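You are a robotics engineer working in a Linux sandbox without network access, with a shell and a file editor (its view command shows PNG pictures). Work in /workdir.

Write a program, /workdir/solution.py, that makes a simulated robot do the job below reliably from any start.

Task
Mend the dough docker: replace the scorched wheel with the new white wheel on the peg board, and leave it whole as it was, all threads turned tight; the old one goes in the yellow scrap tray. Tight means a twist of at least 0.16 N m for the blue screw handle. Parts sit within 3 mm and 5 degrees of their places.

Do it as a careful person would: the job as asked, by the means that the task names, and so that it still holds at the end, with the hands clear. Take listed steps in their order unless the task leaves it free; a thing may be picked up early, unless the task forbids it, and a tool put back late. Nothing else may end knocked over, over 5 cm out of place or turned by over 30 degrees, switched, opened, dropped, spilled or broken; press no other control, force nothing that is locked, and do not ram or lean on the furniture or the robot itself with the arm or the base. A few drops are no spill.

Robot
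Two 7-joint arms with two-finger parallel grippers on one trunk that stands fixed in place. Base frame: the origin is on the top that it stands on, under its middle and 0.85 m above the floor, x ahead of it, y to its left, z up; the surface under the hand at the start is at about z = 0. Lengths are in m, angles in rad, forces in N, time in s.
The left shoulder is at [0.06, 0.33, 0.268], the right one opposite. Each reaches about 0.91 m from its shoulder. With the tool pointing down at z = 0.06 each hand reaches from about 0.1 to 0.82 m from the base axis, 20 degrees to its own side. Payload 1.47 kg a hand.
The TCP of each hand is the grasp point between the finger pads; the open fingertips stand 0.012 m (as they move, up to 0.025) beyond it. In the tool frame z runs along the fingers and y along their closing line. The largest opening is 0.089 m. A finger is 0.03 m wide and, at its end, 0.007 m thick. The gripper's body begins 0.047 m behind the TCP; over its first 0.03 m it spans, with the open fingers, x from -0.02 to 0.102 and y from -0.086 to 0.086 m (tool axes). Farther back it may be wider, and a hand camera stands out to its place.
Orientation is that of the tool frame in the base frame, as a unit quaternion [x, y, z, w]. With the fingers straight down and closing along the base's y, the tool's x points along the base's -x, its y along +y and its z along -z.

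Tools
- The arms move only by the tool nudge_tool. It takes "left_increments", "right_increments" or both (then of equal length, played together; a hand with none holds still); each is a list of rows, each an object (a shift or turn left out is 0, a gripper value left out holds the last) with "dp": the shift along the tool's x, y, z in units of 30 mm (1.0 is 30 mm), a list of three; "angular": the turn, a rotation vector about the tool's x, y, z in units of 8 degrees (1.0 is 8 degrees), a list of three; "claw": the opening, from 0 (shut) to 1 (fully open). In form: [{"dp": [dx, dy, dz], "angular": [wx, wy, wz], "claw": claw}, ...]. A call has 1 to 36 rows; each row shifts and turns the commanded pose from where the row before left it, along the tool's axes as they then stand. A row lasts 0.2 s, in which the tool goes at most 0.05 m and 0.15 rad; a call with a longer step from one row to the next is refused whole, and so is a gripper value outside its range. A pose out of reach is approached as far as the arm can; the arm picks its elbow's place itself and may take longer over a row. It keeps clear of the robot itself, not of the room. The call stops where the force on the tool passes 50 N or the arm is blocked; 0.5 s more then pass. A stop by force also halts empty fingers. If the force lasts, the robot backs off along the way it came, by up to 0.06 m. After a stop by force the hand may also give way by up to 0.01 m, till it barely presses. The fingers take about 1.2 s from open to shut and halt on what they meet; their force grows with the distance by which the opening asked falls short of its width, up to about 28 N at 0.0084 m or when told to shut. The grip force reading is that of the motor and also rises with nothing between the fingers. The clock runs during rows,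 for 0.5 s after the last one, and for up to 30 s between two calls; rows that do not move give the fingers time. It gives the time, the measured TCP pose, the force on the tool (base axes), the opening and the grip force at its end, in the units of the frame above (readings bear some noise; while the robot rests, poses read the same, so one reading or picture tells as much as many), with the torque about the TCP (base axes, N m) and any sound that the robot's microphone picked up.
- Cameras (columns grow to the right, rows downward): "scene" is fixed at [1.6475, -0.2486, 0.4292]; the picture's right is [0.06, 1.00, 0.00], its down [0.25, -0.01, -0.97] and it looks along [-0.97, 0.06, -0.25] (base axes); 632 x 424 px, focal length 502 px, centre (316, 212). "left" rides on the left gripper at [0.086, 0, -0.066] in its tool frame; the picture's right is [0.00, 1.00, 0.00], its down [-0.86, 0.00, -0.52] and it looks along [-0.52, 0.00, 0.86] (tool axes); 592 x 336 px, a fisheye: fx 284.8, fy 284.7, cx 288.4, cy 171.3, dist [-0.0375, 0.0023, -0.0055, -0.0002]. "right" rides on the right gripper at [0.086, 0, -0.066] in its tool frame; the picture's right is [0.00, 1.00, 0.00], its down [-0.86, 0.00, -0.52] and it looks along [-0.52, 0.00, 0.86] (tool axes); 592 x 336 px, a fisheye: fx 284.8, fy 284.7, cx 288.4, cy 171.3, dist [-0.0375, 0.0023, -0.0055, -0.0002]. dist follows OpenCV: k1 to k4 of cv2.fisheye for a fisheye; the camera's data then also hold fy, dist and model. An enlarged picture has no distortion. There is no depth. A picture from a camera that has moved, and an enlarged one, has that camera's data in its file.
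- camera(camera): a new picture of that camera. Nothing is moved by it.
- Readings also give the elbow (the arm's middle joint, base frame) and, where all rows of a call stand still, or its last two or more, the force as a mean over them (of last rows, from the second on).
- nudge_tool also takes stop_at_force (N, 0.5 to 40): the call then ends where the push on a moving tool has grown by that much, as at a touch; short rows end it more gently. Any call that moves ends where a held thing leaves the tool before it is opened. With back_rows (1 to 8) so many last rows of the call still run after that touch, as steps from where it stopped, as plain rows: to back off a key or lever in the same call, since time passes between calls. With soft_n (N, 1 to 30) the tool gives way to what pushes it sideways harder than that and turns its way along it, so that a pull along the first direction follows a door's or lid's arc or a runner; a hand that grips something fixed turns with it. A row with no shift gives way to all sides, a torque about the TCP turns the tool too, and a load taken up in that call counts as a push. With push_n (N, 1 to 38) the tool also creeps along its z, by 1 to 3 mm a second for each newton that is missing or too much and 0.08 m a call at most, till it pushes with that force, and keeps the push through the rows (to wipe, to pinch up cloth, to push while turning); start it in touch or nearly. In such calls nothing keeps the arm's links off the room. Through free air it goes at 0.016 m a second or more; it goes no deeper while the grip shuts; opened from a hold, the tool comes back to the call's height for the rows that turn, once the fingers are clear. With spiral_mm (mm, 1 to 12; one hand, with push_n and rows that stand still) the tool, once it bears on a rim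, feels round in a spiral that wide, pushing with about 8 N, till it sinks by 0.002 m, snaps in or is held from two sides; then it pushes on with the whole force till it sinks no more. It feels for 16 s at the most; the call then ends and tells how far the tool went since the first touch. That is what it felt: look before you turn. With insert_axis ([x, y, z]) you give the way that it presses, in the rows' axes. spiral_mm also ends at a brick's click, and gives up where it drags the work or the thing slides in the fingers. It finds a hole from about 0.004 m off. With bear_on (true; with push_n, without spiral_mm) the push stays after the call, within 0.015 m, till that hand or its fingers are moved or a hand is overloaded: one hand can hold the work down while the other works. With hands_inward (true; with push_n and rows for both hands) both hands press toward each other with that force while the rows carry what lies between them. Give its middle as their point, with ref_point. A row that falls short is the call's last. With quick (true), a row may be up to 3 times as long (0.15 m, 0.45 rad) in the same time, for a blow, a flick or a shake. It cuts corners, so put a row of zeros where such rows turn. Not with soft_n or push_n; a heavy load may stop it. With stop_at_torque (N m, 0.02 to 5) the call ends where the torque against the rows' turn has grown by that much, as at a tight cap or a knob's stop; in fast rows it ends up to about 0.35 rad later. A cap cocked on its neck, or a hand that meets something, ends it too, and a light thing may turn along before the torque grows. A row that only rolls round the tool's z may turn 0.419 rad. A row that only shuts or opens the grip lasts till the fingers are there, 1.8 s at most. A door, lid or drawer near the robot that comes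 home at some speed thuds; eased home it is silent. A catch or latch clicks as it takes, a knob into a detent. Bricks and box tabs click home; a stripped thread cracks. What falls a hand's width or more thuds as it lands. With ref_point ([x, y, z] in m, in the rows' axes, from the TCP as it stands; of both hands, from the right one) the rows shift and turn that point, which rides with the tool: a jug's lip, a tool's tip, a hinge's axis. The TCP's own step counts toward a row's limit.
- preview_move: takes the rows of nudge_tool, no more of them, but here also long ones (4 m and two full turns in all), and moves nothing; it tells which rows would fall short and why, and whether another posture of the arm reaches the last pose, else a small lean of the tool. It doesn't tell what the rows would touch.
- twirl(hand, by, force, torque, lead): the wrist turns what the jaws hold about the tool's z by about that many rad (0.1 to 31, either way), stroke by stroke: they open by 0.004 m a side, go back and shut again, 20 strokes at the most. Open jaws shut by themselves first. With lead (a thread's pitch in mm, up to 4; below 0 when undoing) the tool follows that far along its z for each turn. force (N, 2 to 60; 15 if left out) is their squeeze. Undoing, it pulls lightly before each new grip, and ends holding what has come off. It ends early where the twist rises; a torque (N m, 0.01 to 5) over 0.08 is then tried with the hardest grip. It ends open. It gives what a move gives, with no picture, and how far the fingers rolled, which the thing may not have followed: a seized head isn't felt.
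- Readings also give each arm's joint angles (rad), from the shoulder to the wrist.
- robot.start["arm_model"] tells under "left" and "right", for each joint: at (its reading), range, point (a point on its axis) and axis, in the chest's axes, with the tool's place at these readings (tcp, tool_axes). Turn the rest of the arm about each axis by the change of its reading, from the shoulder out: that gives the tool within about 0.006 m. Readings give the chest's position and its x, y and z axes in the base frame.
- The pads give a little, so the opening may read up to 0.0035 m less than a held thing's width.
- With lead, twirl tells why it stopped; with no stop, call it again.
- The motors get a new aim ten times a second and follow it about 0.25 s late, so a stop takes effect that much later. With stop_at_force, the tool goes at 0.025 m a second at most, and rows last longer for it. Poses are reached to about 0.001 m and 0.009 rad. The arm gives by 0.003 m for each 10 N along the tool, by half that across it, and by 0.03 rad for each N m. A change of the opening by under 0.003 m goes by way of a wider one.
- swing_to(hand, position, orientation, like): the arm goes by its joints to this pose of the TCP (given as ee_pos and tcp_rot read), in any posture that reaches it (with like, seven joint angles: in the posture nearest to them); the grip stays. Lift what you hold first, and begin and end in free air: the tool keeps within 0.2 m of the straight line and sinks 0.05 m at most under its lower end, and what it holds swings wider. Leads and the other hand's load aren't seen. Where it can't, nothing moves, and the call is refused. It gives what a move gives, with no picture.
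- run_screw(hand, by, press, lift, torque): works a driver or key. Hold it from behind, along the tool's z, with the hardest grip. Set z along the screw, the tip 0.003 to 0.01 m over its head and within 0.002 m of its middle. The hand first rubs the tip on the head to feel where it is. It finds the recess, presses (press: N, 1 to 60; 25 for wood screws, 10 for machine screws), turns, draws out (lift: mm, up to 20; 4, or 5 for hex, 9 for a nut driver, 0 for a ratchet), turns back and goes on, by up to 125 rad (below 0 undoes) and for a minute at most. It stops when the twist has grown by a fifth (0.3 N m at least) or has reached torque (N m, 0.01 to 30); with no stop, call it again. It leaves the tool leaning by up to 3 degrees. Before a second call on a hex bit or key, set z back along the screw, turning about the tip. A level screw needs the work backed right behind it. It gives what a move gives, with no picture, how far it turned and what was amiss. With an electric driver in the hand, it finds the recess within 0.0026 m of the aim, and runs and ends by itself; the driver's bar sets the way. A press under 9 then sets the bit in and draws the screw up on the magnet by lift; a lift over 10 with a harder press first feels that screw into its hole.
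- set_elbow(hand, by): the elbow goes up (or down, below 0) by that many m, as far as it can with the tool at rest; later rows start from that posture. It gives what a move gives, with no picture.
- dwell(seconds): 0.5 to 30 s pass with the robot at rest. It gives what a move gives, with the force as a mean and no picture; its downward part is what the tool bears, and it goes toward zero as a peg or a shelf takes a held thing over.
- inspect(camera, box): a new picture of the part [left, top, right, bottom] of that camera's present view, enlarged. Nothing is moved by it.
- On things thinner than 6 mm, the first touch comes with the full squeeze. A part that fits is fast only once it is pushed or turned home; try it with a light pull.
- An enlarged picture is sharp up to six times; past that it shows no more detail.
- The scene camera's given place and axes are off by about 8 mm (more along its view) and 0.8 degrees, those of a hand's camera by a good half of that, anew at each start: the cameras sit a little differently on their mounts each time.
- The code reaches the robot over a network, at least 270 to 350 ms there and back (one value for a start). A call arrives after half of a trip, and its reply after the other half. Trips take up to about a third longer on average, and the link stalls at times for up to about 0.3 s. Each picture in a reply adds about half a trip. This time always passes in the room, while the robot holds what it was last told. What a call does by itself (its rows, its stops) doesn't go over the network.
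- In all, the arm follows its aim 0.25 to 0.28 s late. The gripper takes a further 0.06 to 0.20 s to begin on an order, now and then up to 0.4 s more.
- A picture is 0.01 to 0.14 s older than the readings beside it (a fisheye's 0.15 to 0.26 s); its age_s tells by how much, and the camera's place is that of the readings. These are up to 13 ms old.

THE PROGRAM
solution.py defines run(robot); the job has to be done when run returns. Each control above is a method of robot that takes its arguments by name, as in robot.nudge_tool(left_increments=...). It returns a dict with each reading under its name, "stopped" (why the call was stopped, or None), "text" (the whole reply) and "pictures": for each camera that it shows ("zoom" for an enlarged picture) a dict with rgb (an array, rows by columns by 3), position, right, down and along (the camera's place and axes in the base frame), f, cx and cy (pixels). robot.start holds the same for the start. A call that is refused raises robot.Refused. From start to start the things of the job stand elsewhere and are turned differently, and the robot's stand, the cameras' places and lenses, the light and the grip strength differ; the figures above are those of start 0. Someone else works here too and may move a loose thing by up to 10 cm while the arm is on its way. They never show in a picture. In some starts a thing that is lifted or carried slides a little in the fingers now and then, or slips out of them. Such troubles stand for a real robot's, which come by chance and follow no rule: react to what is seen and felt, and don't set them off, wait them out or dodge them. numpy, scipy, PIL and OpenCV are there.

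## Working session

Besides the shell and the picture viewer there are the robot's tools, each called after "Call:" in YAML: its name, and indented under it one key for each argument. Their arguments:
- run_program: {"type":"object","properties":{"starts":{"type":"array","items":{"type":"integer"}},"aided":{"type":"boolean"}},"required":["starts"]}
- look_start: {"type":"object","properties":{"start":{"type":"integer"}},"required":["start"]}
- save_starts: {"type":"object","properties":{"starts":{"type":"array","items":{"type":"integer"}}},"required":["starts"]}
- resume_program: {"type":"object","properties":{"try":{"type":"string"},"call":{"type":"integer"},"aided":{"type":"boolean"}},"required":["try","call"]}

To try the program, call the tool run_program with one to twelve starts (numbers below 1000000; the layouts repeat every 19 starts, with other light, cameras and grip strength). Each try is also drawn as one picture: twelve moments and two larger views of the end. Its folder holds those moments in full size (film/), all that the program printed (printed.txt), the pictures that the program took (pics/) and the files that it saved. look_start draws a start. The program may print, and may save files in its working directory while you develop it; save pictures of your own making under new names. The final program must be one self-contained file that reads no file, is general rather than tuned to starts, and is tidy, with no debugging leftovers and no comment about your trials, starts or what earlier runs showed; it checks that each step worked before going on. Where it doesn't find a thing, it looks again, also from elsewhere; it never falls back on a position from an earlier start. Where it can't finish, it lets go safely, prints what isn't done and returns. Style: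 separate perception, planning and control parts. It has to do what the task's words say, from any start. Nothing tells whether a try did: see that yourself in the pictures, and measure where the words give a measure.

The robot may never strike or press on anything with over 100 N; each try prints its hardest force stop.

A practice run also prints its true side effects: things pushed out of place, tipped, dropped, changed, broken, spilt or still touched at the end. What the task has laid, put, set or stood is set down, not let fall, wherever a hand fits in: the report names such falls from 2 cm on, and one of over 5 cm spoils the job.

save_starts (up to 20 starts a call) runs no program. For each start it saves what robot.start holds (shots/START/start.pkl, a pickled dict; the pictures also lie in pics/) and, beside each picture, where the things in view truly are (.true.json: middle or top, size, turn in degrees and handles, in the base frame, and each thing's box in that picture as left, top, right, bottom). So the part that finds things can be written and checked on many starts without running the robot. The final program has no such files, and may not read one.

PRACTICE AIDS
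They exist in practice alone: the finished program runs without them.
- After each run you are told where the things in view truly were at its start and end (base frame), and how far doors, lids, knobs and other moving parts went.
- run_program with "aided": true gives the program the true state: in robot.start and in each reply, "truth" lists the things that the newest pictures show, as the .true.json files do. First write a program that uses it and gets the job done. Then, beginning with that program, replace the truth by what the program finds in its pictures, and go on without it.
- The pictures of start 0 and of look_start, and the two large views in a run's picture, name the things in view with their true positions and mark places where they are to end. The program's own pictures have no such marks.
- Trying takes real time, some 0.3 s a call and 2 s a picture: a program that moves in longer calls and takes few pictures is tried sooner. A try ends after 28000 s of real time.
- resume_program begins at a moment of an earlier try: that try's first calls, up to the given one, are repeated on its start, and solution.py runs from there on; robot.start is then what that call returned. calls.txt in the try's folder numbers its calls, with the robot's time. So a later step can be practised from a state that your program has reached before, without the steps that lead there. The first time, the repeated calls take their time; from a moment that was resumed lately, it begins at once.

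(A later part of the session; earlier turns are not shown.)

Call:
run_program:
  starts: [2,7,15,16,6,10]
  aided: true

```text
start 2: the program ran to its end; ended at 45 s after 36 calls; force stops 0; side effects: none; picture: runs/006_start2/film.png
truly, at the start (base frame, m): white wheel middle [0.608, 0.057, 0.105], turned 135.0 degrees; white wheel middle [0.608, 0.057, 0.131], turned 135.0 degrees; white wheel middle [0.608, 0.057, 0.157], turned 135.0 degrees; white wheel middle [0.44, 0.122, 0.027], turned 132.0 degrees; white wheel middle [0.608, 0.057, 0.208], turned 135.0 degrees; steel collar middle [0.608, 0.057, 0.221], turned 135.0 degrees; blue screw handle middle [0.608, 0.057, 0.267], turned 135.0 degrees; scorched wheel middle [0.608, 0.057, 0.182], turned 135.0 degrees; docker scrap top [0.742, -0.092, 0.004], turned 135.0 degrees
truly, at the end (base frame, m): white wheel middle [0.608, 0.057, 0.105], turned 135.0 degrees; white wheel middle [0.608, 0.057, 0.131], turned 135.0 degrees; white wheel middle [0.608, 0.057, 0.157], turned 135.0 degrees; white wheel middle [0.44, 0.122, 0.027], turned 132.0 degrees; white wheel middle [0.608, 0.057, 0.208], turned 135.0 degrees; steel collar middle [0.608, 0.057, 0.221], turned 135.0 degrees; blue screw handle middle [0.608, 0.057, 0.267], turned 135.0 degrees; scorched wheel middle [0.608, 0.057, 0.182], turned 135.0 degrees; docker scrap top [0.742, -0.092, 0.004], turned 135.0 degrees; yellow scrap tray middle [0.742, -0.092, 0.013], turned 135.0 degrees; docker spindle middle [0.608, 0.057, 0.128], turned 135.0 degrees; dough docker leaflet middle [0.939, -0.319, 0.133], turned 131.0 degrees; pastry brush middle [0.41, -0.156, 0.005], turned 147.0 degrees; tapered steel bowl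 middle [0.608, -0.41, 0.031], turned 135.0 degrees; peg board middle [0.44, 0.122, 0.015], turned 132.0 degrees
eal 1.8 sim 2.9 tot 17]  left [0.6087 0.0573 0.3462] err [0.7 0.3 1.2] [ 0.1 -0.   0.2] f [ 0.   0.3 -0.5] tq [-0.04, -0.01, 0.0] w 0.0888 0.1 q 0.862 -0.654  
[10 nudge_tool real 2.3 sim 2.8 tot 23]  left [0.6092 0.0578 0.3454] err [1.2 0.8 0.4] [0.1 0.  0.6] f [ 0.8 -0.1  0.4] tq [-0.01, 0.01, 0.03] w 0.0888 0.0 q 0.85 0.887  
[13 nudge_tool real 2.0 sim 2.6 tot 32]  left [0.6079 0.0562 0.3456] err [-0.1 -0.8  0.6] [0.1 0.1 0.1] f [-0.3 -0.2 -0.5] tq [0.02, 0.02, 0.01] w 0.0888 0.1 q 0.846 1.911  
[14 nudge_tool real 1.1 sim 1.3 tot 33]  left [0.5961 0.1056 0.3708] err [1.  0.3 0.8] [-0.1  0.1 -0.3] f [0.1 0.5 0.5] tq [0.0, -0.01, 0.01] w 0.0888 0.0 q 0.988 1.787  
[17 nudge_tool real 1.8 sim 2.4 tot 40]  left [0.5777 0.0869 0.36  ] err [-0.3 -0.1  0. ] [ 0.2  0.  -0.2] f [ 0.  -0.5  0.4] tq [0.01, -0.01, -0.02] w 0.0888 0.1 q 1.103 1.784  
[18 nudge_tool real 3.7 sim 3.3 tot 43]  left [0.5779 0.0873 0.3605] err [-0.1  0.3  0.5] [0.1 0.  0. ] f [-0.7 -0.6  0.3] tq [-0.03, -0.02, 0.01] w 0.0888 0.1 q 1.15 -2.187  
[19 nudge_tool real 1.8 sim 1.8 tot 45]  left [0.4402 0.1215 0.3594] err [ 0.2 -0.5 -0.6] [-0.3 -0.4 -0.2] f [0.6 0.6 0.9] tq [-0.02, -0.02, -0.01] w 0.0888 0.1 q 1.824 -2.046  
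[20 nudge_tool real 2.3 sim 2.0 tot 48]  left [0.4411 0.1225 0.141 ] err [1.1 0.5 1. ] [-0.1 -0.   0. ] f [ 0.9 -0.7  0. ] tq [-0.02, 0.01, 0.0] w 0.0888 0.0 q 2.309 -2.293  
[23 nudge_tool real 2.7 sim 3.1 tot 55]  left [0.4394 0.124  0.3611] err [-0.6  2.   1.1] [-0.   0.1  0.1] f [-0.1  0.3  0.3] tq [0.02, 0.04, -0.02] w 0.0888 0.1 q 1.815 -2.042  
[24 nudge_tool real 2.4 sim 2.5 tot 58]  left [0.2219 0.3603 0.419 ] err [ 1.9  0.3 -1. ] [-0.2 -0.1 -0.1] f [-0.5  0.9  0. ] tq [0.0, 0.0, -0.01] w 0.0888 0.0 q 2.136 -1.81  
[25 nudge_tool real 4.2 sim 3.1 tot 62]  right [0.481  0.0332 0.359 ] err [ 0.9 -0.7 -1. ] [-0.1  0.2  0. ] f [-0.8 -0.7  0.6] tq [0.02, 0.02, 0.02] w 0.0888 0.0 q 1.726 -2.471  
[28 nudge_tool real 1.5 sim 2.4 tot 68]  right [0.5489 0.045  0.3304] err [-0.1 -1.3  0.4] [0.  0.1 0. ] f [0.5 0.  0.8] tq [-0.02, -0.01, -0.03] w 0.0888 0.0 q 1.56 -2.585  
[31 nudge_tool real 3.1 sim 3.3 tot 76]  right [ 0.6726 -0.113   0.3309] err [ 0.6 -1.   0.9] [-0.1  0.   0. ] f [ 0.1 -0.7  0. ] tq [0.03, -0.02, 0.0] w 0.0888 0.0 q 1.232 -2.653  
[33 nudge_tool real 2.8 sim 3.0 tot 80]  right [ 0.722  -0.0915  0.1497] err [ 0.   0.5 -0.3] [-0.1  0.   0. ] f [0.3 1.  0.5] tq [0.0, -0.03, -0.05] w 0.0888 0.1 q 1.3 -2.646  
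every row is in reach
Mon Dec 21 18:56:05 2026

start 7: the program ran to its end; ended at 44 s after 36 calls; force stops 0; side effects: none; picture: runs/006_start7/film.png
truly, at the start (base frame, m): white wheel middle [0.431, 0.021, 0.105], turned 135.0 degrees; red spacer middle [0.431, 0.021, 0.118], turned 135.0 degrees; white wheel middle [0.431, 0.021, 0.131], turned 135.0 degrees; red spacer middle [0.431, 0.021, 0.144], turned 135.0 degrees; white wheel middle [0.431, 0.021, 0.157], turned 135.0 degrees; red spacer middle [0.431, 0.021, 0.169], turned 135.0 degrees; white wheel middle [0.26, 0.209, 0.027], turned 118.0 degrees; red spacer middle [0.431, 0.021, 0.195], turned 135.0 degrees; white wheel middle [0.431, 0.021, 0.208], turned 135.0 degrees; steel collar middle [0.431, 0.021, 0.221], turned 135.0 degrees; blue screw handle middle [0.431, 0.021, 0.267], turned 135.0 degrees; scorched wheel middle [0.431, 0.021, 0.182], turned 135.0 degrees; docker scrap top [0.566, -0.127, 0.004], turned 135.0 degrees; docker spindle middle [0.431, 0.021, 0.128], turned 135.0 degrees; peg board middle [0.26, 0.209, 0.015], turned 118.0 degrees
truly, at the end (base frame, m): white wheel middle [0.431, 0.021, 0.105], turned 135.0 degrees; red spacer middle [0.431, 0.021, 0.118], turned 135.0 degrees; white wheel middle [0.431, 0.021, 0.131], turned 135.0 degrees; red spacer middle [0.431, 0.021, 0.144], turned 135.0 degrees; white wheel middle [0.431, 0.021, 0.157], turned 135.0 degrees; red spacer middle [0.431, 0.021, 0.169], turned 135.0 degrees; white wheel middle [0.26, 0.209, 0.027], turned 118.0 degrees; red spacer middle [0.431, 0.021, 0.195], turned 135.0 degrees; white wheel middle [0.431, 0.021, 0.208], turned 135.0 degrees; steel collar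 middle [0.431, 0.021, 0.221], turned 135.0 degrees; blue screw handle middle [0.431, 0.021, 0.267], turned 135.0 degrees; scorched wheel middle [0.431, 0.021, 0.182], turned 135.0 degrees; docker scrap top [0.566, -0.127, 0.004], turned 135.0 degrees; yellow scrap tray middle [0.566, -0.127, 0.013], turned 135.0 degrees; docker spindle middle [0.431, 0.021, 0.128], turned 135.0 degrees; dough docker leaflet middle [0.753, -0.378, 0.133], turned 133.0 degrees
.8 tot 17]  left [0.4317 0.0214 0.3449] err [ 0.7  0.4 -0.1] [0.2 0.2 0.3] f [-0.1  0.2  0.2] tq [0.04, 0.02, 0.0] w 0.0889 0.1 q 1.682 -0.091  
[10 nudge_tool real 1.9 sim 2.7 tot 24]  left [0.4315 0.0213 0.3446] err [ 0.5  0.3 -0.4] [-0.   0.1  0.4] f [-0.4  0.5 -0.7] tq [0.01, -0.02, 0.03] w 0.0889 0.2 q 1.688 1.48  
[13 nudge_tool real 2.0 sim 2.6 tot 32]  left [0.4313 0.0212 0.3446] err [ 0.3  0.2 -0.4] [-0.1 -0.1  0.3] f [ 0.3 -0.6  0.9] tq [0.03, -0.01, 0.01] w 0.0889 0.1 q 1.691 2.527  
[14 nudge_tool real 1.6 sim 1.3 tot 34]  left [0.4177 0.0694 0.3697] err [-0.4  0.1 -0.3] [-0.1 -0.2 -0. ] f [-0.9  0.1  0.7] tq [0.01, -0.03, -0.01] w 0.0889 0.1 q 1.765 2.496  
[17 nudge_tool real 1.4 sim 2.1 tot 39]  left [0.4015 0.0514 0.3605] err [0.5 0.4 0.5] [-0.1 -0.2  0.1] f [ 0.2  0.2 -0.5] tq [0.0, 0.01, 0.01] w 0.0889 0.1 q 1.799 2.55  
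[18 nudge_tool real 3.5 sim 3.1 tot 43]  left [0.4008 0.051  0.36  ] err [-0.2 -0.   0. ] [ 0.2 -0.2 -0.4] f [ 0.2  0.  -0.2] tq [0.0, -0.01, 0.01] w 0.0889 0.1 q 1.799 -1.604  
[19 nudge_tool real 2.1 sim 1.9 tot 45]  left [0.2603 0.2091 0.3602] err [0.3 0.1 0.2] [-0.1 -0.  -0.2] f [ 0.5  0.1 -0.8] tq [0.04, -0.02, 0.01] w 0.0889 0.1 q 2.307 -1.817  
[20 nudge_tool real 1.9 sim 1.9 tot 47]  left [0.2606 0.2093 0.1405] err [0.6 0.3 0.5] [ 0.1  0.2 -0.1] f [ 0.2  0.1 -0.7] tq [0.0, 0.04, 0.03] w 0.0889 0.1 q 2.906 -1.789  
[23 nudge_tool real 1.8 sim 2.9 tot 54]  left [0.2597 0.2087 0.359 ] err [-0.3 -0.3 -1. ] [-0.1 -0.  -0.2] f [-0.5 -0.8 -0.2] tq [0.0, 0.0, 0.01] w 0.0889 0.2 q 2.311 -1.813  
[24 nudge_tool real 1.7 sim 1.7 tot 56]  left [0.2194 0.3593 0.4193] err [-0.6 -0.7 -0.7] [-0.4  0.   0. ] f [-0.4  0.6 -0.7] tq [-0.02, 0.0, -0.03] w 0.0889 0.1 q 2.143 -1.868  
[25 nudge_tool real 2.9 sim 3.2 tot 59]  right [ 0.3077 -0.021   0.3609] err [ 0.  -0.9  0.9] [ 0.  -0.1 -0.1] f [0.6 0.1 0.1] tq [-0.01, 0.02, -0.01] w 0.0889 0.0 q 2.229 -2.379  
[28 nudge_tool real 2.1 sim 3.0 tot 66]  right [0.3734 0.0016 0.3308] err [-0.7 -0.4  0.8] [ 0.  -0.1 -0.1] f [ 0.2 -0.2  0.4] tq [-0.02, 0.02, 0.02] w 0.0889 0.0 q 2.162 -2.45  
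[31 nudge_tool real 2.9 sim 2.9 tot 73]  right [ 0.4959 -0.148   0.3301] err [-0.1 -1.   0.1] [ 0.2  0.2 -0. ] f [ 0.  -0.7 -0.7] tq [0.03, 0.01, 0.01] w 0.0889 0.0 q 2.018 -2.393  
[33 nudge_tool real 2.7 sim 2.9 tot 78]  right [ 0.5462 -0.1263  0.1504] err [0.2 0.7 0.4] [ 0.1  0.2 -0.1] f [0.2 0.1 1.2] tq [-0.01, 0.06, 0.01] w 0.0889 0.0 q 2.161 -2.393  
every row is in reach
Mon Dec 21 18:56:03 2026

start 15: the program ran to its end; ended at 41 s after 36 calls; force stops 0; side effects: none; picture: runs/006_start15/film.png
truly, at the start (base frame, m): white wheel middle [0.396, -0.014, 0.105], turned 135.0 degrees; red spacer middle [0.396, -0.014, 0.118], turned 135.0 degrees; white wheel middle [0.396, -0.014, 0.131], turned 135.0 degrees; red spacer middle [0.396, -0.014, 0.144], turned 135.0 degrees; white wheel middle [0.396, -0.014, 0.157], turned 135.0 degrees; red spacer middle [0.396, -0.014, 0.169], turned 135.0 degrees; white wheel middle [0.167, 0.083, 0.027], turned 119.0 degrees; red spacer middle [0.396, -0.014, 0.195], turned 135.0 degrees; white wheel middle [0.396, -0.014, 0.208], turned 135.0 degrees; steel collar middle [0.396, -0.014, 0.221], turned 135.0 degrees; blue screw handle middle [0.396, -0.014, 0.267], turned 135.0 degrees; scorched wheel middle [0.396, -0.014, 0.182], turned 135.0 degrees; docker scrap top [0.53, -0.163, 0.004], turned 135.0 degrees; docker spindle middle [0.396, -0.014, 0.128], turned 135.0 degrees; pastry brush middle [0.198, -0.226, 0.005], turned 147.0 degrees
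truly, at the end (base frame, m): white wheel middle [0.396, -0.014, 0.105], turned 135.0 degrees; red spacer middle [0.396, -0.014, 0.118], turned 135.0 degrees; white wheel middle [0.396, -0.014, 0.131], turned 135.0 degrees; red spacer middle [0.396, -0.014, 0.144], turned 135.0 degrees; white wheel middle [0.396, -0.014, 0.157], turned 135.0 degrees; red spacer middle [0.396, -0.014, 0.169], turned 135.0 degrees; white wheel middle [0.167, 0.083, 0.027], turned 119.0 degrees; red spacer middle [0.396, -0.014, 0.195], turned 135.0 degrees; white wheel middle [0.396, -0.014, 0.208], turned 135.0 degrees; steel collar middle [0.396, -0.014, 0.221], turned 135.0 degrees; blue screw handle middle [0.396, -0.014, 0.267], turned 135.0 degrees; scorched wheel middle [0.396, -0.014, 0.182], turned 135.0 degrees; docker scrap top [0.53, -0.163, 0.004], turned 135.0 degrees; yellow scrap tray middle [0.53, -0.163, 0.013], turned 135.0 degrees; docker spindle middle [0.396, -0.014, 0.128], turned 135.0 degrees; dough docker leaflet middle [0.71, -0.414, 0.133], turned 138.0 degrees
447] err [ 0.  -0.2 -0.3] [ 0.2 -0.2  0.1] f [-0.7  0.4 -0.4] tq [0.02, -0.03, 0.0] w 0.0889 0.1 q 1.696 0.012  
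[10 nudge_tool real 2.4 sim 2.8 tot 22]  left [ 0.3961 -0.014   0.3442] err [ 0.1  0.  -0.8] [ 0.  -0.   0.2] f [ 0.1 -0.2  0.6] tq [-0.02, 0.03, -0.02] w 0.0889 0.0 q 1.698 1.581  
[13 nudge_tool real 3.3 sim 2.4 tot 30]  left [ 0.3961 -0.0144  0.3445] err [ 0.1 -0.4 -0.5] [ 0.  -0.2  0.1] f [-0.6 -0.2 -0.5] tq [0.0, 0.0, -0.01] w 0.0889 0.1 q 1.696 2.628  
[14 nudge_tool real 1.1 sim 1.2 tot 31]  left [0.3816 0.033  0.3682] err [-1.5 -1.3 -1.8] [-0.2 -0.  -0. ] f [ 0.5  0.7 -0.3] tq [0.01, 0.01, 0.01] w 0.0889 0.1 q 1.782 2.651  
[17 nudge_tool real 1.2 sim 2.1 tot 36]  left [0.3644 0.0135 0.3599] err [-1.6 -2.5 -0.1] [ 0.  -0.2  0.1] f [ 0.1  0.  -0.4] tq [-0.02, -0.01, 0.03] w 0.0889 0.1 q 1.805 2.705  
[18 nudge_tool real 4.2 sim 3.0 tot 41]  left [0.3667 0.0167 0.3594] err [ 0.7  0.7 -0.6] [-0.   0.  -0.4] f [ 0.  -1.  -0.5] tq [-0.03, -0.01, -0.05] w 0.0889 0.0 q 1.805 -1.419  
[19 nudge_tool real 1.9 sim 1.8 tot 43]  left [0.1674 0.0826 0.3586] err [ 0.4 -0.4 -1.4] [-0.1 -0.4 -0.2] f [-0.2  0.5  1. ] tq [0.02, 0.03, 0.0] w 0.0889 0.0 q 2.255 -1.281  
[20 nudge_tool real 1.7 sim 1.9 tot 44]  left [0.1693 0.0799 0.1402] err [ 2.3 -3.1  0.2] [ 0.3  0.2 -0.2] f [ 0.4 -0.3 -0.9] tq [-0.04, 0.0, 0.01] w 0.0889 0.0 q 2.81 -1.265  
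[23 nudge_tool real 2.5 sim 2.8 tot 51]  left [0.1654 0.0826 0.3616] err [-1.6 -0.4  1.6] [-0.1 -0.1 -0.2] f [-1.3 -0.1  0.2] tq [-0.02, 0.02, 0.03] w 0.0889 0.0 q 2.243 -1.276  
[24 nudge_tool real 2.5 sim 2.2 tot 54]  left [0.2205 0.3608 0.4198] err [ 0.5  0.8 -0.2] [-0.4 -0.1 -0.1] f [0.7 0.4 0.2] tq [-0.01, -0.02, -0.02] w 0.0889 0.1 q 2.098 -1.461  
[25 nudge_tool real 3.0 sim 2.6 tot 57]  right [ 0.2703 -0.055   0.3597] err [-2.2 -0.3 -0.3] [-0.1  0.1 -0. ] f [-0.3 -0.1 -0.8] tq [0.0, -0.01, -0.01] w 0.0889 0.1 q 2.335 -2.267  
[28 nudge_tool real 1.8 sim 2.3 tot 64]  right [ 0.3376 -0.0317  0.3285] err [-1.4  1.1 -1.5] [ 0.   0.2 -0.1] f [-0.3  0.5 -0.2] tq [-0.05, 0.04, 0.0] w 0.0889 0.0 q 2.293 -2.349  
[31 nudge_tool real 2.8 sim 2.8 tot 70]  right [ 0.4599 -0.1804  0.3313] err [-0.1  2.6  1.3] [ 0.1 -0.   0.2] f [-0.2 -0.8 -0.9] tq [0.01, 0.0, -0.01] w 0.0889 0.1 q 2.157 -2.325  
[33 nudge_tool real 3.0 sim 2.7 tot 75]  right [ 0.5116 -0.1633  0.1481] err [ 1.6 -0.3 -1.9] [-0.   0.1 -0.2] f [ 0.   0.9 -0.2] tq [-0.01, 0.03, -0.01] w 0.0889 0.0 q 2.339 -2.381  
every row is in reach
Mon Dec 21 18:55:59 2026

start 16: the program ran to its end; ended at 45 s after 36 calls; force stops 0; side effects: none; picture: runs/006_start16/film.png
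truly, at the start (base frame, m): white wheel middle [0.502, -0.05, 0.105], turned 135.0 degrees; red spacer middle [0.502, -0.05, 0.118], turned 135.0 degrees; white wheel middle [0.502, -0.05, 0.131], turned 135.0 degrees; red spacer middle [0.502, -0.05, 0.144], turned 135.0 degrees; white wheel middle [0.502, -0.05, 0.157], turned 135.0 degrees; red spacer middle [0.502, -0.05, 0.169], turned 135.0 degrees; white wheel middle [0.335, 0.11, 0.027], turned 152.0 degrees; red spacer middle [0.502, -0.05, 0.195], turned 135.0 degrees; white wheel middle [0.502, -0.05, 0.208], turned 135.0 degrees; steel collar middle [0.502, -0.05, 0.221], turned 135.0 degrees; blue screw handle middle [0.502, -0.05, 0.267], turned 135.0 degrees; scorched wheel middle [0.502, -0.05, 0.182], turned 135.0 degrees; docker scrap top [0.636, -0.198, 0.004], turned 135.0 degrees; docker spindle middle [0.502, -0.05, 0.128], turned 135.0 degrees; peg board middle [0.335, 0.11, 0.015], turned 152.0 degrees
truly, at the end (base frame, m): white wheel middle [0.502, -0.05, 0.105], turned 135.0 degrees; red spacer middle [0.502, -0.05, 0.118], turned 135.0 degrees; white wheel middle [0.502, -0.05, 0.131], turned 135.0 degrees; red spacer middle [0.502, -0.05, 0.144], turned 135.0 degrees; white wheel middle [0.502, -0.05, 0.157], turned 135.0 degrees; red spacer middle [0.502, -0.05, 0.169], turned 135.0 degrees; white wheel middle [0.335, 0.11, 0.027], turned 152.0 degrees; red spacer middle [0.502, -0.05, 0.195], turned 135.0 degrees; white wheel middle [0.502, -0.05, 0.208], turned 135.0 degrees; steel collar middle [0.502, -0.05, 0.221], turned 135.0 degrees; blue screw handle middle [0.502, -0.05, 0.267], turned 135.0 degrees; scorched wheel middle [0.502, -0.05, 0.182], turned 135.0 degrees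; docker scrap top [0.636, -0.198, 0.004], turned 135.0 degrees; yellow scrap tray middle [0.636, -0.198, 0.013], turned 135.0 degrees; docker spindle middle [0.502, -0.05, 0.128], turned 135.0 degrees; dough docker leaflet middle [0.83, -0.422, 0.133], turned 133.0 degrees
2  0.2] [-0.1 -0.1  0.1] f [-0.1 -0.5  0.1] tq [-0.03, -0.02, -0.01] w 0.0887 0.0 q 1.157 -0.262  
[10 nudge_tool real 2.0 sim 2.7 tot 24]  left [ 0.5022 -0.0492  0.3443] err [ 0.2  0.8 -0.7] [-0.1 -0.1  0.2] f [ 0.3 -0.4  0.6] tq [-0.04, -0.04, 0.05] w 0.0887 0.0 q 1.164 1.234  
[13 nudge_tool real 1.3 sim 2.4 tot 30]  left [ 0.5022 -0.0496  0.3449] err [ 0.2  0.4 -0.1] [ 0.2 -0.3  0.1] f [ 0.1 -0.3 -0.5] tq [-0.03, -0.01, -0.01] w 0.0887 0.1 q 1.143 2.218  
[14 nudge_tool real 1.3 sim 1.4 tot 31]  left [4.881e-01 3.000e-04 3.680e-01] err [-1.  2. -2.] [ 0.1  0.1 -0.1] f [-1.   1.   0.3] tq [-0.01, 0.02, 0.02] w 0.0887 0.0 q 1.306 2.157  
[17 nudge_tool real 1.6 sim 2.2 tot 38]  left [ 0.4719 -0.0184  0.3577] err [-0.1  1.6 -2.3] [ 0.1  0.2 -0.1] f [-0.6 -0.1  0.2] tq [0.02, 0.03, -0.04] w 0.0887 0.0 q 1.347 2.199  
[18 nudge_tool real 4.5 sim 3.0 tot 42]  left [ 0.4729 -0.019   0.3592] err [ 0.9  1.  -0.8] [ 0.  -0.1 -0.2] f [ 0.2 -0.3  0.1] tq [-0.01, -0.02, -0.04] w 0.0887 0.0 q 1.367 -1.765  
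[19 nudge_tool real 1.9 sim 2.0 tot 44]  left [0.3362 0.1076 0.3604] err [ 1.2 -2.4  0.4] [-0.2 -0.2 -0.3] f [ 0.  -0.5 -0.8] tq [-0.03, 0.0, -0.01] w 0.0887 0.0 q 2.059 -1.883  
[20 nudge_tool real 2.3 sim 1.8 tot 47]  left [0.3355 0.1106 0.1411] err [0.5 0.6 1.1] [ 0.2  0.2 -0.1] f [-0.5 -0.3 -0.3] tq [-0.02, -0.02, -0.02] w 0.0887 0.1 q 2.578 -1.906  
[23 nudge_tool real 2.0 sim 2.8 tot 52]  left [0.3327 0.1098 0.361 ] err [-2.3 -0.2  1. ] [-0.   0.  -0.2] f [-0.2  0.4 -0.4] tq [0.03, 0.01, -0.01] w 0.0887 0.1 q 2.065 -1.883  
[24 nudge_tool real 2.5 sim 2.3 tot 55]  left [0.2219 0.3596 0.4205] err [ 1.9 -0.4  0.5] [-0.1 -0.   0. ] f [-0.4 -0.1 -0.3] tq [0.0, 0.03, -0.03] w 0.0887 0.0 q 2.14 -1.897  
[25 nudge_tool real 3.3 sim 3.1 tot 58]  right [ 0.3713 -0.0665  0.3572] err [-1.8  0.1 -2.8] [-0.1  0.  -0. ] f [0.2 0.2 1. ] tq [0.01, 0.03, 0.0] w 0.0886 0.1 q 2.197 -2.238  
[28 nudge_tool real 1.3 sim 2.3 tot 64]  right [ 0.4425 -0.0595  0.3297] err [ 0.  -1.8 -0.3] [-0.2  0.  -0.2] f [-0.9 -1.2  0. ] tq [-0.03, 0.02, 0.01] w 0.0886 0.1 q 2.117 -2.363  
[31 nudge_tool real 2.5 sim 3.0 tot 70]  right [ 0.5648 -0.2179  0.3282] err [-1.2  0.1 -1.8] [ 0.1  0.  -0.1] f [-1.   0.8 -0.8] tq [0.03, -0.07, -0.01] w 0.0886 0.1 q 1.895 -2.608  
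[33 nudge_tool real 3.6 sim 3.5 tot 75]  right [ 0.6149 -0.1996  0.1516] err [-1.1 -1.6  1.6] [ 0.2 -0.   0.1] f [-0.3 -1.5  0. ] tq [-0.01, 0.04, 0.0] w 0.0886 0.0 q 2.012 -2.819  
every row is in reach
Mon Dec 21 18:56:27 2026

start 6: the program ran to its end; ended at 46 s after 36 calls; force stops 0; side effects: none; picture: runs/006_start6/film.png
truly, at the start (base frame, m): white wheel middle [0.467, -0.014, 0.105], turned 135.0 degrees; red spacer middle [0.467, -0.014, 0.118], turned 135.0 degrees; white wheel middle [0.467, -0.014, 0.131], turned 135.0 degrees; red spacer middle [0.467, -0.014, 0.144], turned 135.0 degrees; white wheel middle [0.467, -0.014, 0.157], turned 135.0 degrees; red spacer middle [0.467, -0.014, 0.169], turned 135.0 degrees; white wheel middle [0.281, -0.001, 0.027], turned 99.0 degrees; red spacer middle [0.467, -0.014, 0.195], turned 135.0 degrees; white wheel middle [0.467, -0.014, 0.208], turned 135.0 degrees; steel collar middle [0.467, -0.014, 0.221], turned 135.0 degrees; blue screw handle middle [0.467, -0.014, 0.267], turned 135.0 degrees; scorched wheel middle [0.467, -0.014, 0.182], turned 135.0 degrees; docker scrap top [0.601, -0.163, 0.004], turned 135.0 degrees; docker spindle middle [0.467, -0.014, 0.128], turned 135.0 degrees
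truly, at the end (base frame, m): white wheel middle [0.467, -0.014, 0.105], turned 135.0 degrees; red spacer middle [0.467, -0.014, 0.118], turned 135.0 degrees; white wheel middle [0.467, -0.014, 0.131], turned 135.0 degrees; red spacer middle [0.467, -0.014, 0.144], turned 135.0 degrees; white wheel middle [0.467, -0.014, 0.157], turned 135.0 degrees; red spacer middle [0.467, -0.014, 0.169], turned 135.0 degrees; white wheel middle [0.281, -0.001, 0.027], turned 99.0 degrees; red spacer middle [0.467, -0.014, 0.195], turned 135.0 degrees; white wheel middle [0.467, -0.014, 0.208], turned 135.0 degrees; steel collar middle [0.467, -0.014, 0.221], turned 135.0 degrees; blue screw handle middle [0.467, -0.014, 0.267], turned 135.0 degrees; scorched wheel middle [0.467, -0.014, 0.182], turned 135.0 degrees; docker scrap top [0.601, -0.163, 0.004], turned 135.0 degrees; yellow scrap tray middle [0.601, -0.163, 0.013], turned 135.0 degrees; docker spindle middle [0.467, -0.014, 0.128], turned 135.0 degrees; dough docker leaflet middle [0.796, -0.393, 0.133], turned 137.0 degrees
7  -0.0151  0.3456] err [ 0.  -1.1  0.6] [0.  0.1 0.3] f [ 0.5 -0.4  0.6] tq [0.01, -0.01, 0.0] w 0.0887 0.0 q 1.456 -0.08  
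[10 nudge_tool real 2.9 sim 3.4 tot 23]  left [ 0.4666 -0.0141  0.3447] err [-0.4 -0.1 -0.3] [-0.   0.1  0. ] f [ 0.   0.1 -0.2] tq [0.01, 0.01, 0.0] w 0.0887 0.0 q 1.464 1.471  
[13 nudge_tool real 1.5 sim 2.4 tot 32]  left [ 0.467  -0.014   0.3443] err [ 0.   0.  -0.7] [-0.1 -0.1  0.1] f [-0.3 -1.4 -0.2] tq [0.0, -0.05, 0.02] w 0.0887 0.1 q 1.466 2.512  
[14 nudge_tool real 1.5 sim 1.4 tot 33]  left [0.4559 0.0341 0.3714] err [ 1.8 -0.2  1.4] [-0.1 -0.1 -0. ] f [-0.7  0.9 -0.2] tq [0.03, -0.02, 0.03] w 0.0887 0.1 q 1.552 2.461  
[17 nudge_tool real 1.2 sim 2.0 tot 38]  left [0.4378 0.0167 0.3607] err [0.8 0.7 0.7] [ 0.1 -0.1 -0. ] f [0.  0.1 0.8] tq [0.0, -0.02, 0.02] w 0.0887 0.0 q 1.604 2.517  
[18 nudge_tool real 3.8 sim 3.0 tot 42]  left [0.4373 0.0165 0.359 ] err [ 0.3  0.5 -1. ] [-0.1 -0.1 -0.3] f [-0.4 -0.3 -0.4] tq [0.01, 0.03, -0.02] w 0.0887 0.1 q 1.611 -1.667  
[19 nudge_tool real 2.0 sim 1.9 tot 44]  left [ 0.2806 -0.0004  0.3607] err [-0.4  0.6  0.7] [ 0.  -0.1  0.1] f [0.4 0.2 0.2] tq [0.02, 0.04, -0.03] w 0.0887 0.0 q 1.939 -1.838  
[20 nudge_tool real 1.9 sim 1.8 tot 46]  left [ 0.2776 -0.0023  0.1415] err [-3.4 -1.3  1.5] [0.1 0.  0.3] f [-0.9 -0.6  0.1] tq [0.01, -0.03, -0.01] w 0.0887 0.0 q 2.436 -1.817  
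[23 nudge_tool real 2.4 sim 2.9 tot 53]  left [ 0.2796 -0.002   0.3574] err [-1.4 -1.  -2.6] [-0.1 -0.   0.3] f [-0.1  0.1 -0.2] tq [0.0, 0.02, -0.01] w 0.0887 0.0 q 1.948 -1.838  
[24 nudge_tool real 3.0 sim 2.8 tot 56]  left [0.222  0.3615 0.4238] err [2.  1.5 3.8] [-0.   0.1  0. ] f [-0.4  0.2  0.5] tq [0.01, 0.04, 0.0] w 0.0887 0.1 q 2.15 -2.201  
[25 nudge_tool real 3.6 sim 3.2 tot 59]  right [ 0.3418 -0.0435  0.3571] err [ 1.6 -0.6 -2.9] [-0.1 -0.1 -0.1] f [-0.6 -0.9 -0.9] tq [0.01, -0.03, 0.03] w 0.0889 0.0 q 2.215 -2.265  
[28 nudge_tool real 2.8 sim 3.0 tot 67]  right [ 0.4079 -0.027   0.3281] err [-0.6  0.3 -1.9] [-0.1 -0.1 -0.1] f [-0.3 -0.4 -0.2] tq [-0.01, 0.03, 0.01] w 0.0889 0.1 q 2.145 -2.368  
[31 nudge_tool real 2.8 sim 3.6 tot 74]  right [ 0.5312 -0.1828  0.3306] err [0.2 0.2 0.6] [ 0.1 -0.   0.2] f [-0.4  0.5 -0.9] tq [0.01, 0.02, 0.02] w 0.0889 0.1 q 1.962 -2.477  
[33 nudge_tool real 3.7 sim 3.5 tot 79]  right [ 0.5815 -0.1656  0.153 ] err [ 0.5 -2.6  3. ] [ 0.1 -0.   0.2] f [ 0.4 -0.6 -0.1] tq [-0.03, 0.03, 0.01] w 0.0889 0.1 q 2.101 -2.651  
every row is in reach
Mon Dec 21 18:56:04 2026

start 10: the program ran to its end; ended at 48 s after 36 calls; force stops 0; side effects: none; picture: runs/006_start10/film.png
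truly, at the start (base frame, m): white wheel middle [0.608, 0.057, 0.105], turned 135.0 degrees; red spacer middle [0.608, 0.057, 0.118], turned 135.0 degrees; white wheel middle [0.608, 0.057, 0.131], turned 135.0 degrees; red spacer middle [0.608, 0.057, 0.144], turned 135.0 degrees; white wheel middle [0.608, 0.057, 0.157], turned 135.0 degrees; red spacer middle [0.608, 0.057, 0.169], turned 135.0 degrees; white wheel middle [0.442, 0.152, 0.027], turned 160.0 degrees; red spacer middle [0.608, 0.057, 0.195], turned 135.0 degrees; white wheel middle [0.608, 0.057, 0.208], turned 135.0 degrees; steel collar middle [0.608, 0.057, 0.221], turned 135.0 degrees; blue screw handle middle [0.608, 0.057, 0.267], turned 135.0 degrees; scorched wheel middle [0.608, 0.057, 0.182], turned 135.0 degrees; docker scrap top [0.742, -0.092, 0.004], turned 135.0 degrees
truly, at the end (base frame, m): white wheel middle [0.608, 0.057, 0.105], turned 135.0 degrees; red spacer middle [0.608, 0.057, 0.118], turned 135.0 degrees; white wheel middle [0.608, 0.057, 0.131], turned 135.0 degrees; red spacer middle [0.608, 0.057, 0.144], turned 135.0 degrees; white wheel middle [0.608, 0.057, 0.157], turned 135.0 degrees; red spacer middle [0.608, 0.057, 0.169], turned 135.0 degrees; white wheel middle [0.442, 0.152, 0.027], turned 160.0 degrees; white wheel middle [0.608, 0.057, 0.208], turned 135.0 degrees; steel collar middle [0.608, 0.057, 0.221], turned 135.0 degrees; blue screw handle middle [0.608, 0.057, 0.267], turned 135.0 degrees; scorched wheel middle [0.608, 0.057, 0.182], turned 135.0 degrees; docker scrap top [0.742, -0.092, 0.004], turned 135.0 degrees; yellow scrap tray middle [0.742, -0.092, 0.013], turned 135.0 degrees; docker spindle middle [0.608, 0.057, 0.128], turned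 135.0 degrees; dough docker leaflet middle [0.938, -0.329, 0.133], turned 131.0 degrees; pastry brush middle [0.41, -0.156, 0.005], turned 147.0 degrees
eft [0.6066 0.0572 0.3445] err [-1.4  0.2 -0.5] [-0.2  0.2  0.1] f [-0.3  0.3 -0.4] tq [0.01, -0.01, 0.01] w 0.0886 0.0 q 0.937 -0.415  
[10 nudge_tool real 2.0 sim 2.8 tot 25]  left [0.6069 0.0576 0.3442] err [-1.1  0.6 -0.8] [-0.1 -0.   0.2] f [-0.5 -0.1 -0.3] tq [0.01, -0.02, -0.01] w 0.0886 0.1 q 0.942 1.108  
[13 nudge_tool real 1.7 sim 2.4 tot 31]  left [0.6077 0.057  0.3447] err [-0.3  0.  -0.3] [ 0.  -0.2 -0. ] f [-0.1  0.   0. ] tq [0.01, -0.01, -0.04] w 0.0886 0.1 q 0.925 2.098  
[14 nudge_tool real 1.5 sim 1.3 tot 33]  left [0.5942 0.1038 0.3683] err [-0.9 -1.5 -1.7] [-0.  -0.3 -0. ] f [ 0.4 -0.3 -0.3] tq [-0.01, -0.02, -0.01] w 0.0886 0.1 q 1.073 2.037  
[17 nudge_tool real 1.3 sim 2.2 tot 39]  left [0.5779 0.0871 0.3584] err [-0.1  0.1 -1.6] [ 0.  -0.2 -0. ] f [ 0.7  0.2 -0.3] tq [-0.01, 0.06, -0.03] w 0.0886 0.2 q 1.18 2.08  
[18 nudge_tool real 3.4 sim 3.1 tot 43]  left [0.5775 0.087  0.3601] err [-0.5  0.   0.1] [ 0.  -0.1 -0.2] f [0.2 0.  0.3] tq [0.0, -0.02, 0.01] w 0.0886 0.0 q 1.182 -1.957  
[19 nudge_tool real 2.0 sim 1.8 tot 44]  left [0.4431 0.1522 0.3599] err [ 1.1  0.2 -0.1] [ 0.1  0.  -0.2] f [0.3 0.5 0.4] tq [-0.01, 0.01, 0.02] w 0.0886 0.1 q 1.859 -2.337  
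[20 nudge_tool real 2.0 sim 1.8 tot 47]  left [0.4413 0.1545 0.1395] err [-0.7  2.5 -0.5] [0.2 0.2 0. ] f [-0.3  0.3 -0.6] tq [0.0, 0.01, -0.03] w 0.0886 0.2 q 2.358 -2.353  
[23 nudge_tool real 2.2 sim 3.1 tot 53]  left [0.4404 0.1489 0.3603] err [-1.6 -3.1  0.3] [ 0.  -0.2 -0.1] f [0.1 0.6 1.1] tq [0.01, 0.0, -0.02] w 0.0886 0.0 q 1.866 -2.321  
[24 nudge_tool real 3.1 sim 3.0 tot 56]  left [0.2196 0.359  0.4189] err [-0.4 -1.  -1.1] [ 0.2  0.2 -0.1] f [ 0.1 -0.9  0.1] tq [-0.01, 0.02, 0.04] w 0.0886 0.1 q 2.178 -2.334  
[25 nudge_tool real 4.3 sim 3.7 tot 60]  right [0.48   0.0328 0.3606] err [-0.1 -1.1  0.6] [-0.1 -0.1  0.1] f [ 0.3 -0.4  1. ] tq [0.0, -0.02, 0.01] w 0.0887 0.1 q 1.73 -2.463  
[28 nudge_tool real 1.6 sim 2.2 tot 66]  right [0.5501 0.0454 0.3317] err [ 1.1 -0.9  1.7] [-0.1 -0.   0. ] f [-0.3  0.3 -0.3] tq [-0.02, 0.04, -0.02] w 0.0887 0.0 q 1.548 -2.532  
[31 nudge_tool real 2.6 sim 3.7 tot 72]  right [ 0.6708 -0.1109  0.3285] err [-1.2  1.1 -1.5] [-0.2  0.   0.3] f [-1.   0.3 -0.5] tq [-0.03, 0.0, -0.01] w 0.0887 0.1 q 1.246 -2.567  
[33 nudge_tool real 2.9 sim 3.4 tot 77]  right [ 0.722  -0.0907  0.151 ] err [0.  1.3 1. ] [-0.2  0.   0.3] f [-0.8  0.   0.7] tq [0.0, -0.01, 0.01] w 0.0887 0.1 q 1.299 -2.534  
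every row is in reach
Mon Dec 21 18:56:30 2026
```

```bash
cd /workdir; for d in $(ls -d runs/* | tail -6); do echo $d; head -1 $d/printed.txt; tail -1 $d/printed.txt; done; cat $(ls -d runs/* | tail -6 | head -1)/printed.txt | cut -c1-300
```

```text
runs/006_start10
Mon Dec 21 18:55:09 2026
Mon Dec 21 18:56:30 2026
runs/006_start15
Mon Dec 21 18:54:40 2026
Mon Dec 21 18:55:59 2026
runs/006_start16
Mon Dec 21 18:55:09 2026
Mon Dec 21 18:56:27 2026
runs/006_start2
Mon Dec 21 18:54:40 2026
Mon Dec 21 18:56:05 2026
runs/006_start6
Mon Dec 21 18:54:41 2026
Mon Dec 21 18:56:04 2026
runs/006_start7
Mon Dec 21 18:54:41 2026
Mon Dec 21 18:56:03 2026
Mon Dec 21 18:55:09 2026
[1 nudge_tool real 4.7 sim 2.9 tot 5]  right [ 0.221  -0.3579  0.4192] err [ 1.   2.1 -0.8] [-0.1 -0.2  0.1] f [-0.6 -0.2 -0.3] tq [0.01, 0.0, 0.02] w 0.0887 0.0 q 2.182 -2.358  
[2 nudge_tool real 1.9 sim 1.6 tot 7]  left [0.3297 0.0612 0.4303] err [-0.3  1.2  0.3] [0.3 0.1 0.2] f [ 0.7 -1.1 -0.7] tq [0.01, 0.0, -0.03] w 0.0886 0.0 q 1.58 -2.149  
[4 nudge_tool real 2.8 sim 3.5 tot 12]  left [0.6075 0.058  0.3461] err [-0.5  1.   1.1] [-0.1  0.2 -0.2] f [-0.6  0.   0.3] tq [0.01, 0.0, 0.0] w 0.0886 0.0 q 0.923 -1.923  
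[7 nudge_tool real 2.3 sim 3.5 tot 19]  left [0.6066 0.0572 0.3445] err [-1.4  0.2 -0.5] [-0.2  0.2  0.1] f [-0.3  0.3 -0.4] tq [0.01, -0.01, 0.01] w 0.0886 0.0 q 0.937 -0.415  
[10 nudge_tool real 2.0 sim 2.8 tot 25]  left [0.6069 0.0576 0.3442] err [-1.1  0.6 -0.8] [-0.1 -0.   0.2] f [-0.5 -0.1 -0.3] tq [0.01, -0.02, -0.01] w 0.0886 0.1 q 0.942 1.108  
[13 nudge_tool real 1.7 sim 2.4 tot 31]  left [0.6077 0.057  0.3447] err [-0.3  0.  -0.3] [ 0.  -0.2 -0. ] f [-0.1  0.   0. ] tq [0.01, -0.01, -0.04] w 0.0886 0.1 q 0.925 2.098  
[14 nudge_tool real 1.5 sim 1.3 tot 33]  left [0.5942 0.1038 0.3683] err [-0.9 -1.5 -1.7] [-0.  -0.3 -0. ] f [ 0.4 -0.3 -0.3] tq [-0.01, -0.02, -0.01] w 0.0886 0.1 q 1.073 2.037  
[17 nudge_tool real 1.3 sim 2.2 tot 39]  left [0.5779 0.0871 0.3584] err [-0.1  0.1 -1.6] [ 0.  -0.2 -0. ] f [ 0.7  0.2 -0.3] tq [-0.01, 0.06, -0.03] w 0.0886 0.2 q 1.18 2.08  
[18 nudge_tool real 3.4 sim 3.1 tot 43]  left [0.5775 0.087  0.3601] err [-0.5  0.   0.1] [ 0.  -0.1 -0.2] f [0.2 0.  0.3] tq [0.0, -0.02, 0.01] w 0.0886 0.0 q 1.182 -1.957  
[19 nudge_tool real 2.0 sim 1.8 tot 44]  left [0.4431 0.1522 0.3599] err [ 1.1  0.2 -0.1] [ 0.1  0.  -0.2] f [0.3 0.5 0.4] tq [-0.01, 0.01, 0.02] w 0.0886 0.1 q 1.859 -2.337  
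[20 nudge_tool real 2.0 sim 1.8 tot 47]  left [0.4413 0.1545 0.1395] err [-0.7  2.5 -0.5] [0.2 0.2 0. ] f [-0.3  0.3 -0.6] tq [0.0, 0.01, -0.03] w 0.0886 0.2 q 2.358 -2.353  
[23 nudge_tool real 2.2 sim 3.1 tot 53]  left [0.4404 0.1489 0.3603] err [-1.6 -3.1  0.3] [ 0.  -0.2 -0.1] f [0.1 0.6 1.1] tq [0.01, 0.0, -0.02] w 0.0886 0.0 q 1.866 -2.321  
[24 nudge_tool real 3.1 sim 3.0 tot 56]  left [0.2196 0.359  0.4189] err [-0.4 -1.  -1.1] [ 0.2  0.2 -0.1] f [ 0.1 -0.9  0.1] tq [-0.01, 0.02, 0.04] w 0.0886 0.1 q 2.178 -2.334  
[25 nudge_tool real 4.3 sim 3.7 tot 60]  right [0.48   0.0328 0.3606] err [-0.1 -1.1  0.6] [-0.1 -0.1  0.1] f [ 0.3 -0.4  1. ] tq [0.0, -0.02, 0.01] w 0.0887 0.1 q 1.73 -2.463  
[28 nudge_tool real 1.6 sim 2.2 tot 66]  right [0.5501 0.0454 0.3317] err [ 1.1 -0.9  1.7] [-0.1 -0.   0. ] f [-0.3  0.3 -0.3] tq [-0.02, 0.04, -0.02] w 0.0887 0.0 q 1.548 -2.532  
[31 nudge_tool real 2.6 sim 3.7 tot 72]  right [ 0.6708 -0.1109  0.3285] err [-1.2  1.1 -1.5] [-0.2  0.   0.3] f [-1.   0.3 -0.5] tq [-0.03, 0.0, -0.01] w 0.0887 0.1 q 1.246 -2.567  
[33 nudge_tool real 2.9 sim 3.4 tot 77]  right [ 0.722  -0.0907  0.151 ] err [0.  1.3 1. ] [-0.2  0.   0.3] f [-0.8  0.   0.7] tq [0.0, -0.01, 0.01] w 0.0887 0.1 q 1.299 -2.534  
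every row is in reach
Mon Dec 21 18:56:30 2026
```

```bash
cd /workdir; cat > dev/show.py <<'E'
import sys,pickle,cv2,numpy as np
def mont(ims,cols,H,out,labels=None):
    o=[]
    for i,im in enumerate(ims):
        s=H/im.shape[0]; im=cv2.resize(im,(round(im.shape[1]*s),H),interpolation=cv2.INTER_AREA if s<1 else cv2.INTER_CUBIC)
        if labels: cv2.putText(im,str(labels[i]),(4,14),0,0.45,(255,255,0),1)
        o.append(im)
    W=max(i.shape[1] for i in o)
    o=[cv2.copyMakeBorder(i,0,0,0,W-i.shape[1],0) for i in o]
    while len(o)%cols: o.append(np.zeros_like(o[0]))
    cv2.imwrite(out,np.vstack([np.hstack(o[i:i+cols]) for i in range(0,len(o),cols)])[...,::-1])
E
python3 - <<'E'
import sys; sys.path.insert(0,'dev')
from show import *
np.set_printoptions(suppress=True,precision=4)
S=[2,7,15,16,6,10]
logs={s:pickle.load(open(f'runs/006_start{s}/log.pkl','rb')) for s in S}
for e in logs[6]:
    if 'R' in e:
        mount=np.array([0.086,0,-0.066]); print(e['tag'],e['pic']['rgb'].shape, e['pic']['position'], np.round(1e3*(e['R'].T@(e['pic']['position']-e['p'])),1), e['pic']['f'])
print([t for t in logs[2][-1]['truth'] if 'lea' in t['name'] or 'tray' in t['name']])
mont([e['pic']['rgb'] for s in S for e in logs[s] if e['tag']=='overview']+[e['pic']['rgb'] for s in S[:3] for e in logs[s] if e['tag'] in('tray_full',)]+[e['pic']['rgb'] for s in S[:3] for e in logs[s] if e['tag'] in('tray_near',)],3,336,'tmp/a.png')
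mont([e['pic']['rgb'] for s in (2,15,6) for e in logs[s] if e['tag'] in('calib','peg')],7,270,'tmp/b.png')
E
```

```text
overview (336, 592, 3) [0.2789 0.0398 0.5249] [ 87.3  -0.8 -67. ] 284.8
calib_full (336, 592, 3) [ 0.405  -0.0769  0.4101] [ 87.   -0.3 -66.7] 284.8
calib (592, 592, 3) [ 0.405  -0.0769  0.4101] [ 87.   -0.3 -66.7] 1159.6
calib_full (336, 592, 3) [ 0.5278 -0.0764  0.4124] [ 86.2   0.9 -67. ] 284.8
calib (592, 592, 3) [ 0.5277 -0.0765  0.4125] [ 86.2   1.  -67.1] 1181.9
calib_full (336, 592, 3) [0.5273 0.0465 0.4113] [ 85.6   0.1 -66.8] 284.8
calib (592, 592, 3) [0.5273 0.0465 0.4113] [ 85.6   0.1 -66.8] 1177.4
calib_full (336, 592, 3) [0.4334 0.1166 0.438 ] [ 85.4  -0.4 -66.7] 284.8
calib (592, 592, 3) [0.4334 0.1165 0.438 ] [ 85.3  -0.4 -66.7] 1343.9
peg_full (336, 592, 3) [ 0.1963 -0.0329  0.2071] [ 86.8  -0.4 -65.6] 284.8
peg (592, 592, 3) [ 0.1963 -0.0329  0.2073] [ 86.8  -0.4 -65.8] 1288.8
calib_full (336, 592, 3) [ 0.2401 -0.0671  0.3905] [ 86.6  -0.8 -67.1] 284.8
calib (592, 592, 3) [ 0.2402 -0.0671  0.3905] [ 86.6  -0.8 -67.1] 1425.2
calib_full (336, 592, 3) [ 0.3064 -0.0504  0.3615] [ 86.4  -0.6 -67.1] 284.8
calib (592, 592, 3) [ 0.3064 -0.0504  0.3615] [ 86.4  -0.6 -67.1] 1076.1
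tray_full (336, 592, 3) [ 0.4317 -0.1664  0.3727] [ 86.5  -0.7 -66.7] 284.8
tray_near (336, 592, 3) [ 0.4818 -0.1491  0.1952] [ 86.7  -0.6 -66.9] 284.8
[{'name': 'yellow scrap tray', 'centre': [0.742, -0.092, 0.013], 'size': [0.12, 0.1, 0.025], 'yaw': 135.0, 'tilt': 0, 'foot_top_z': [0.0, 0.025]}, {'name': 'dough docker leaflet', 'centre': [0.939, -0.319, 0.133], 'size': [0.42, 0.193, 0.265], 'yaw': 131.0, 'tilt': 0, 'foot_top_z': [0.0, 0.265]}]
```

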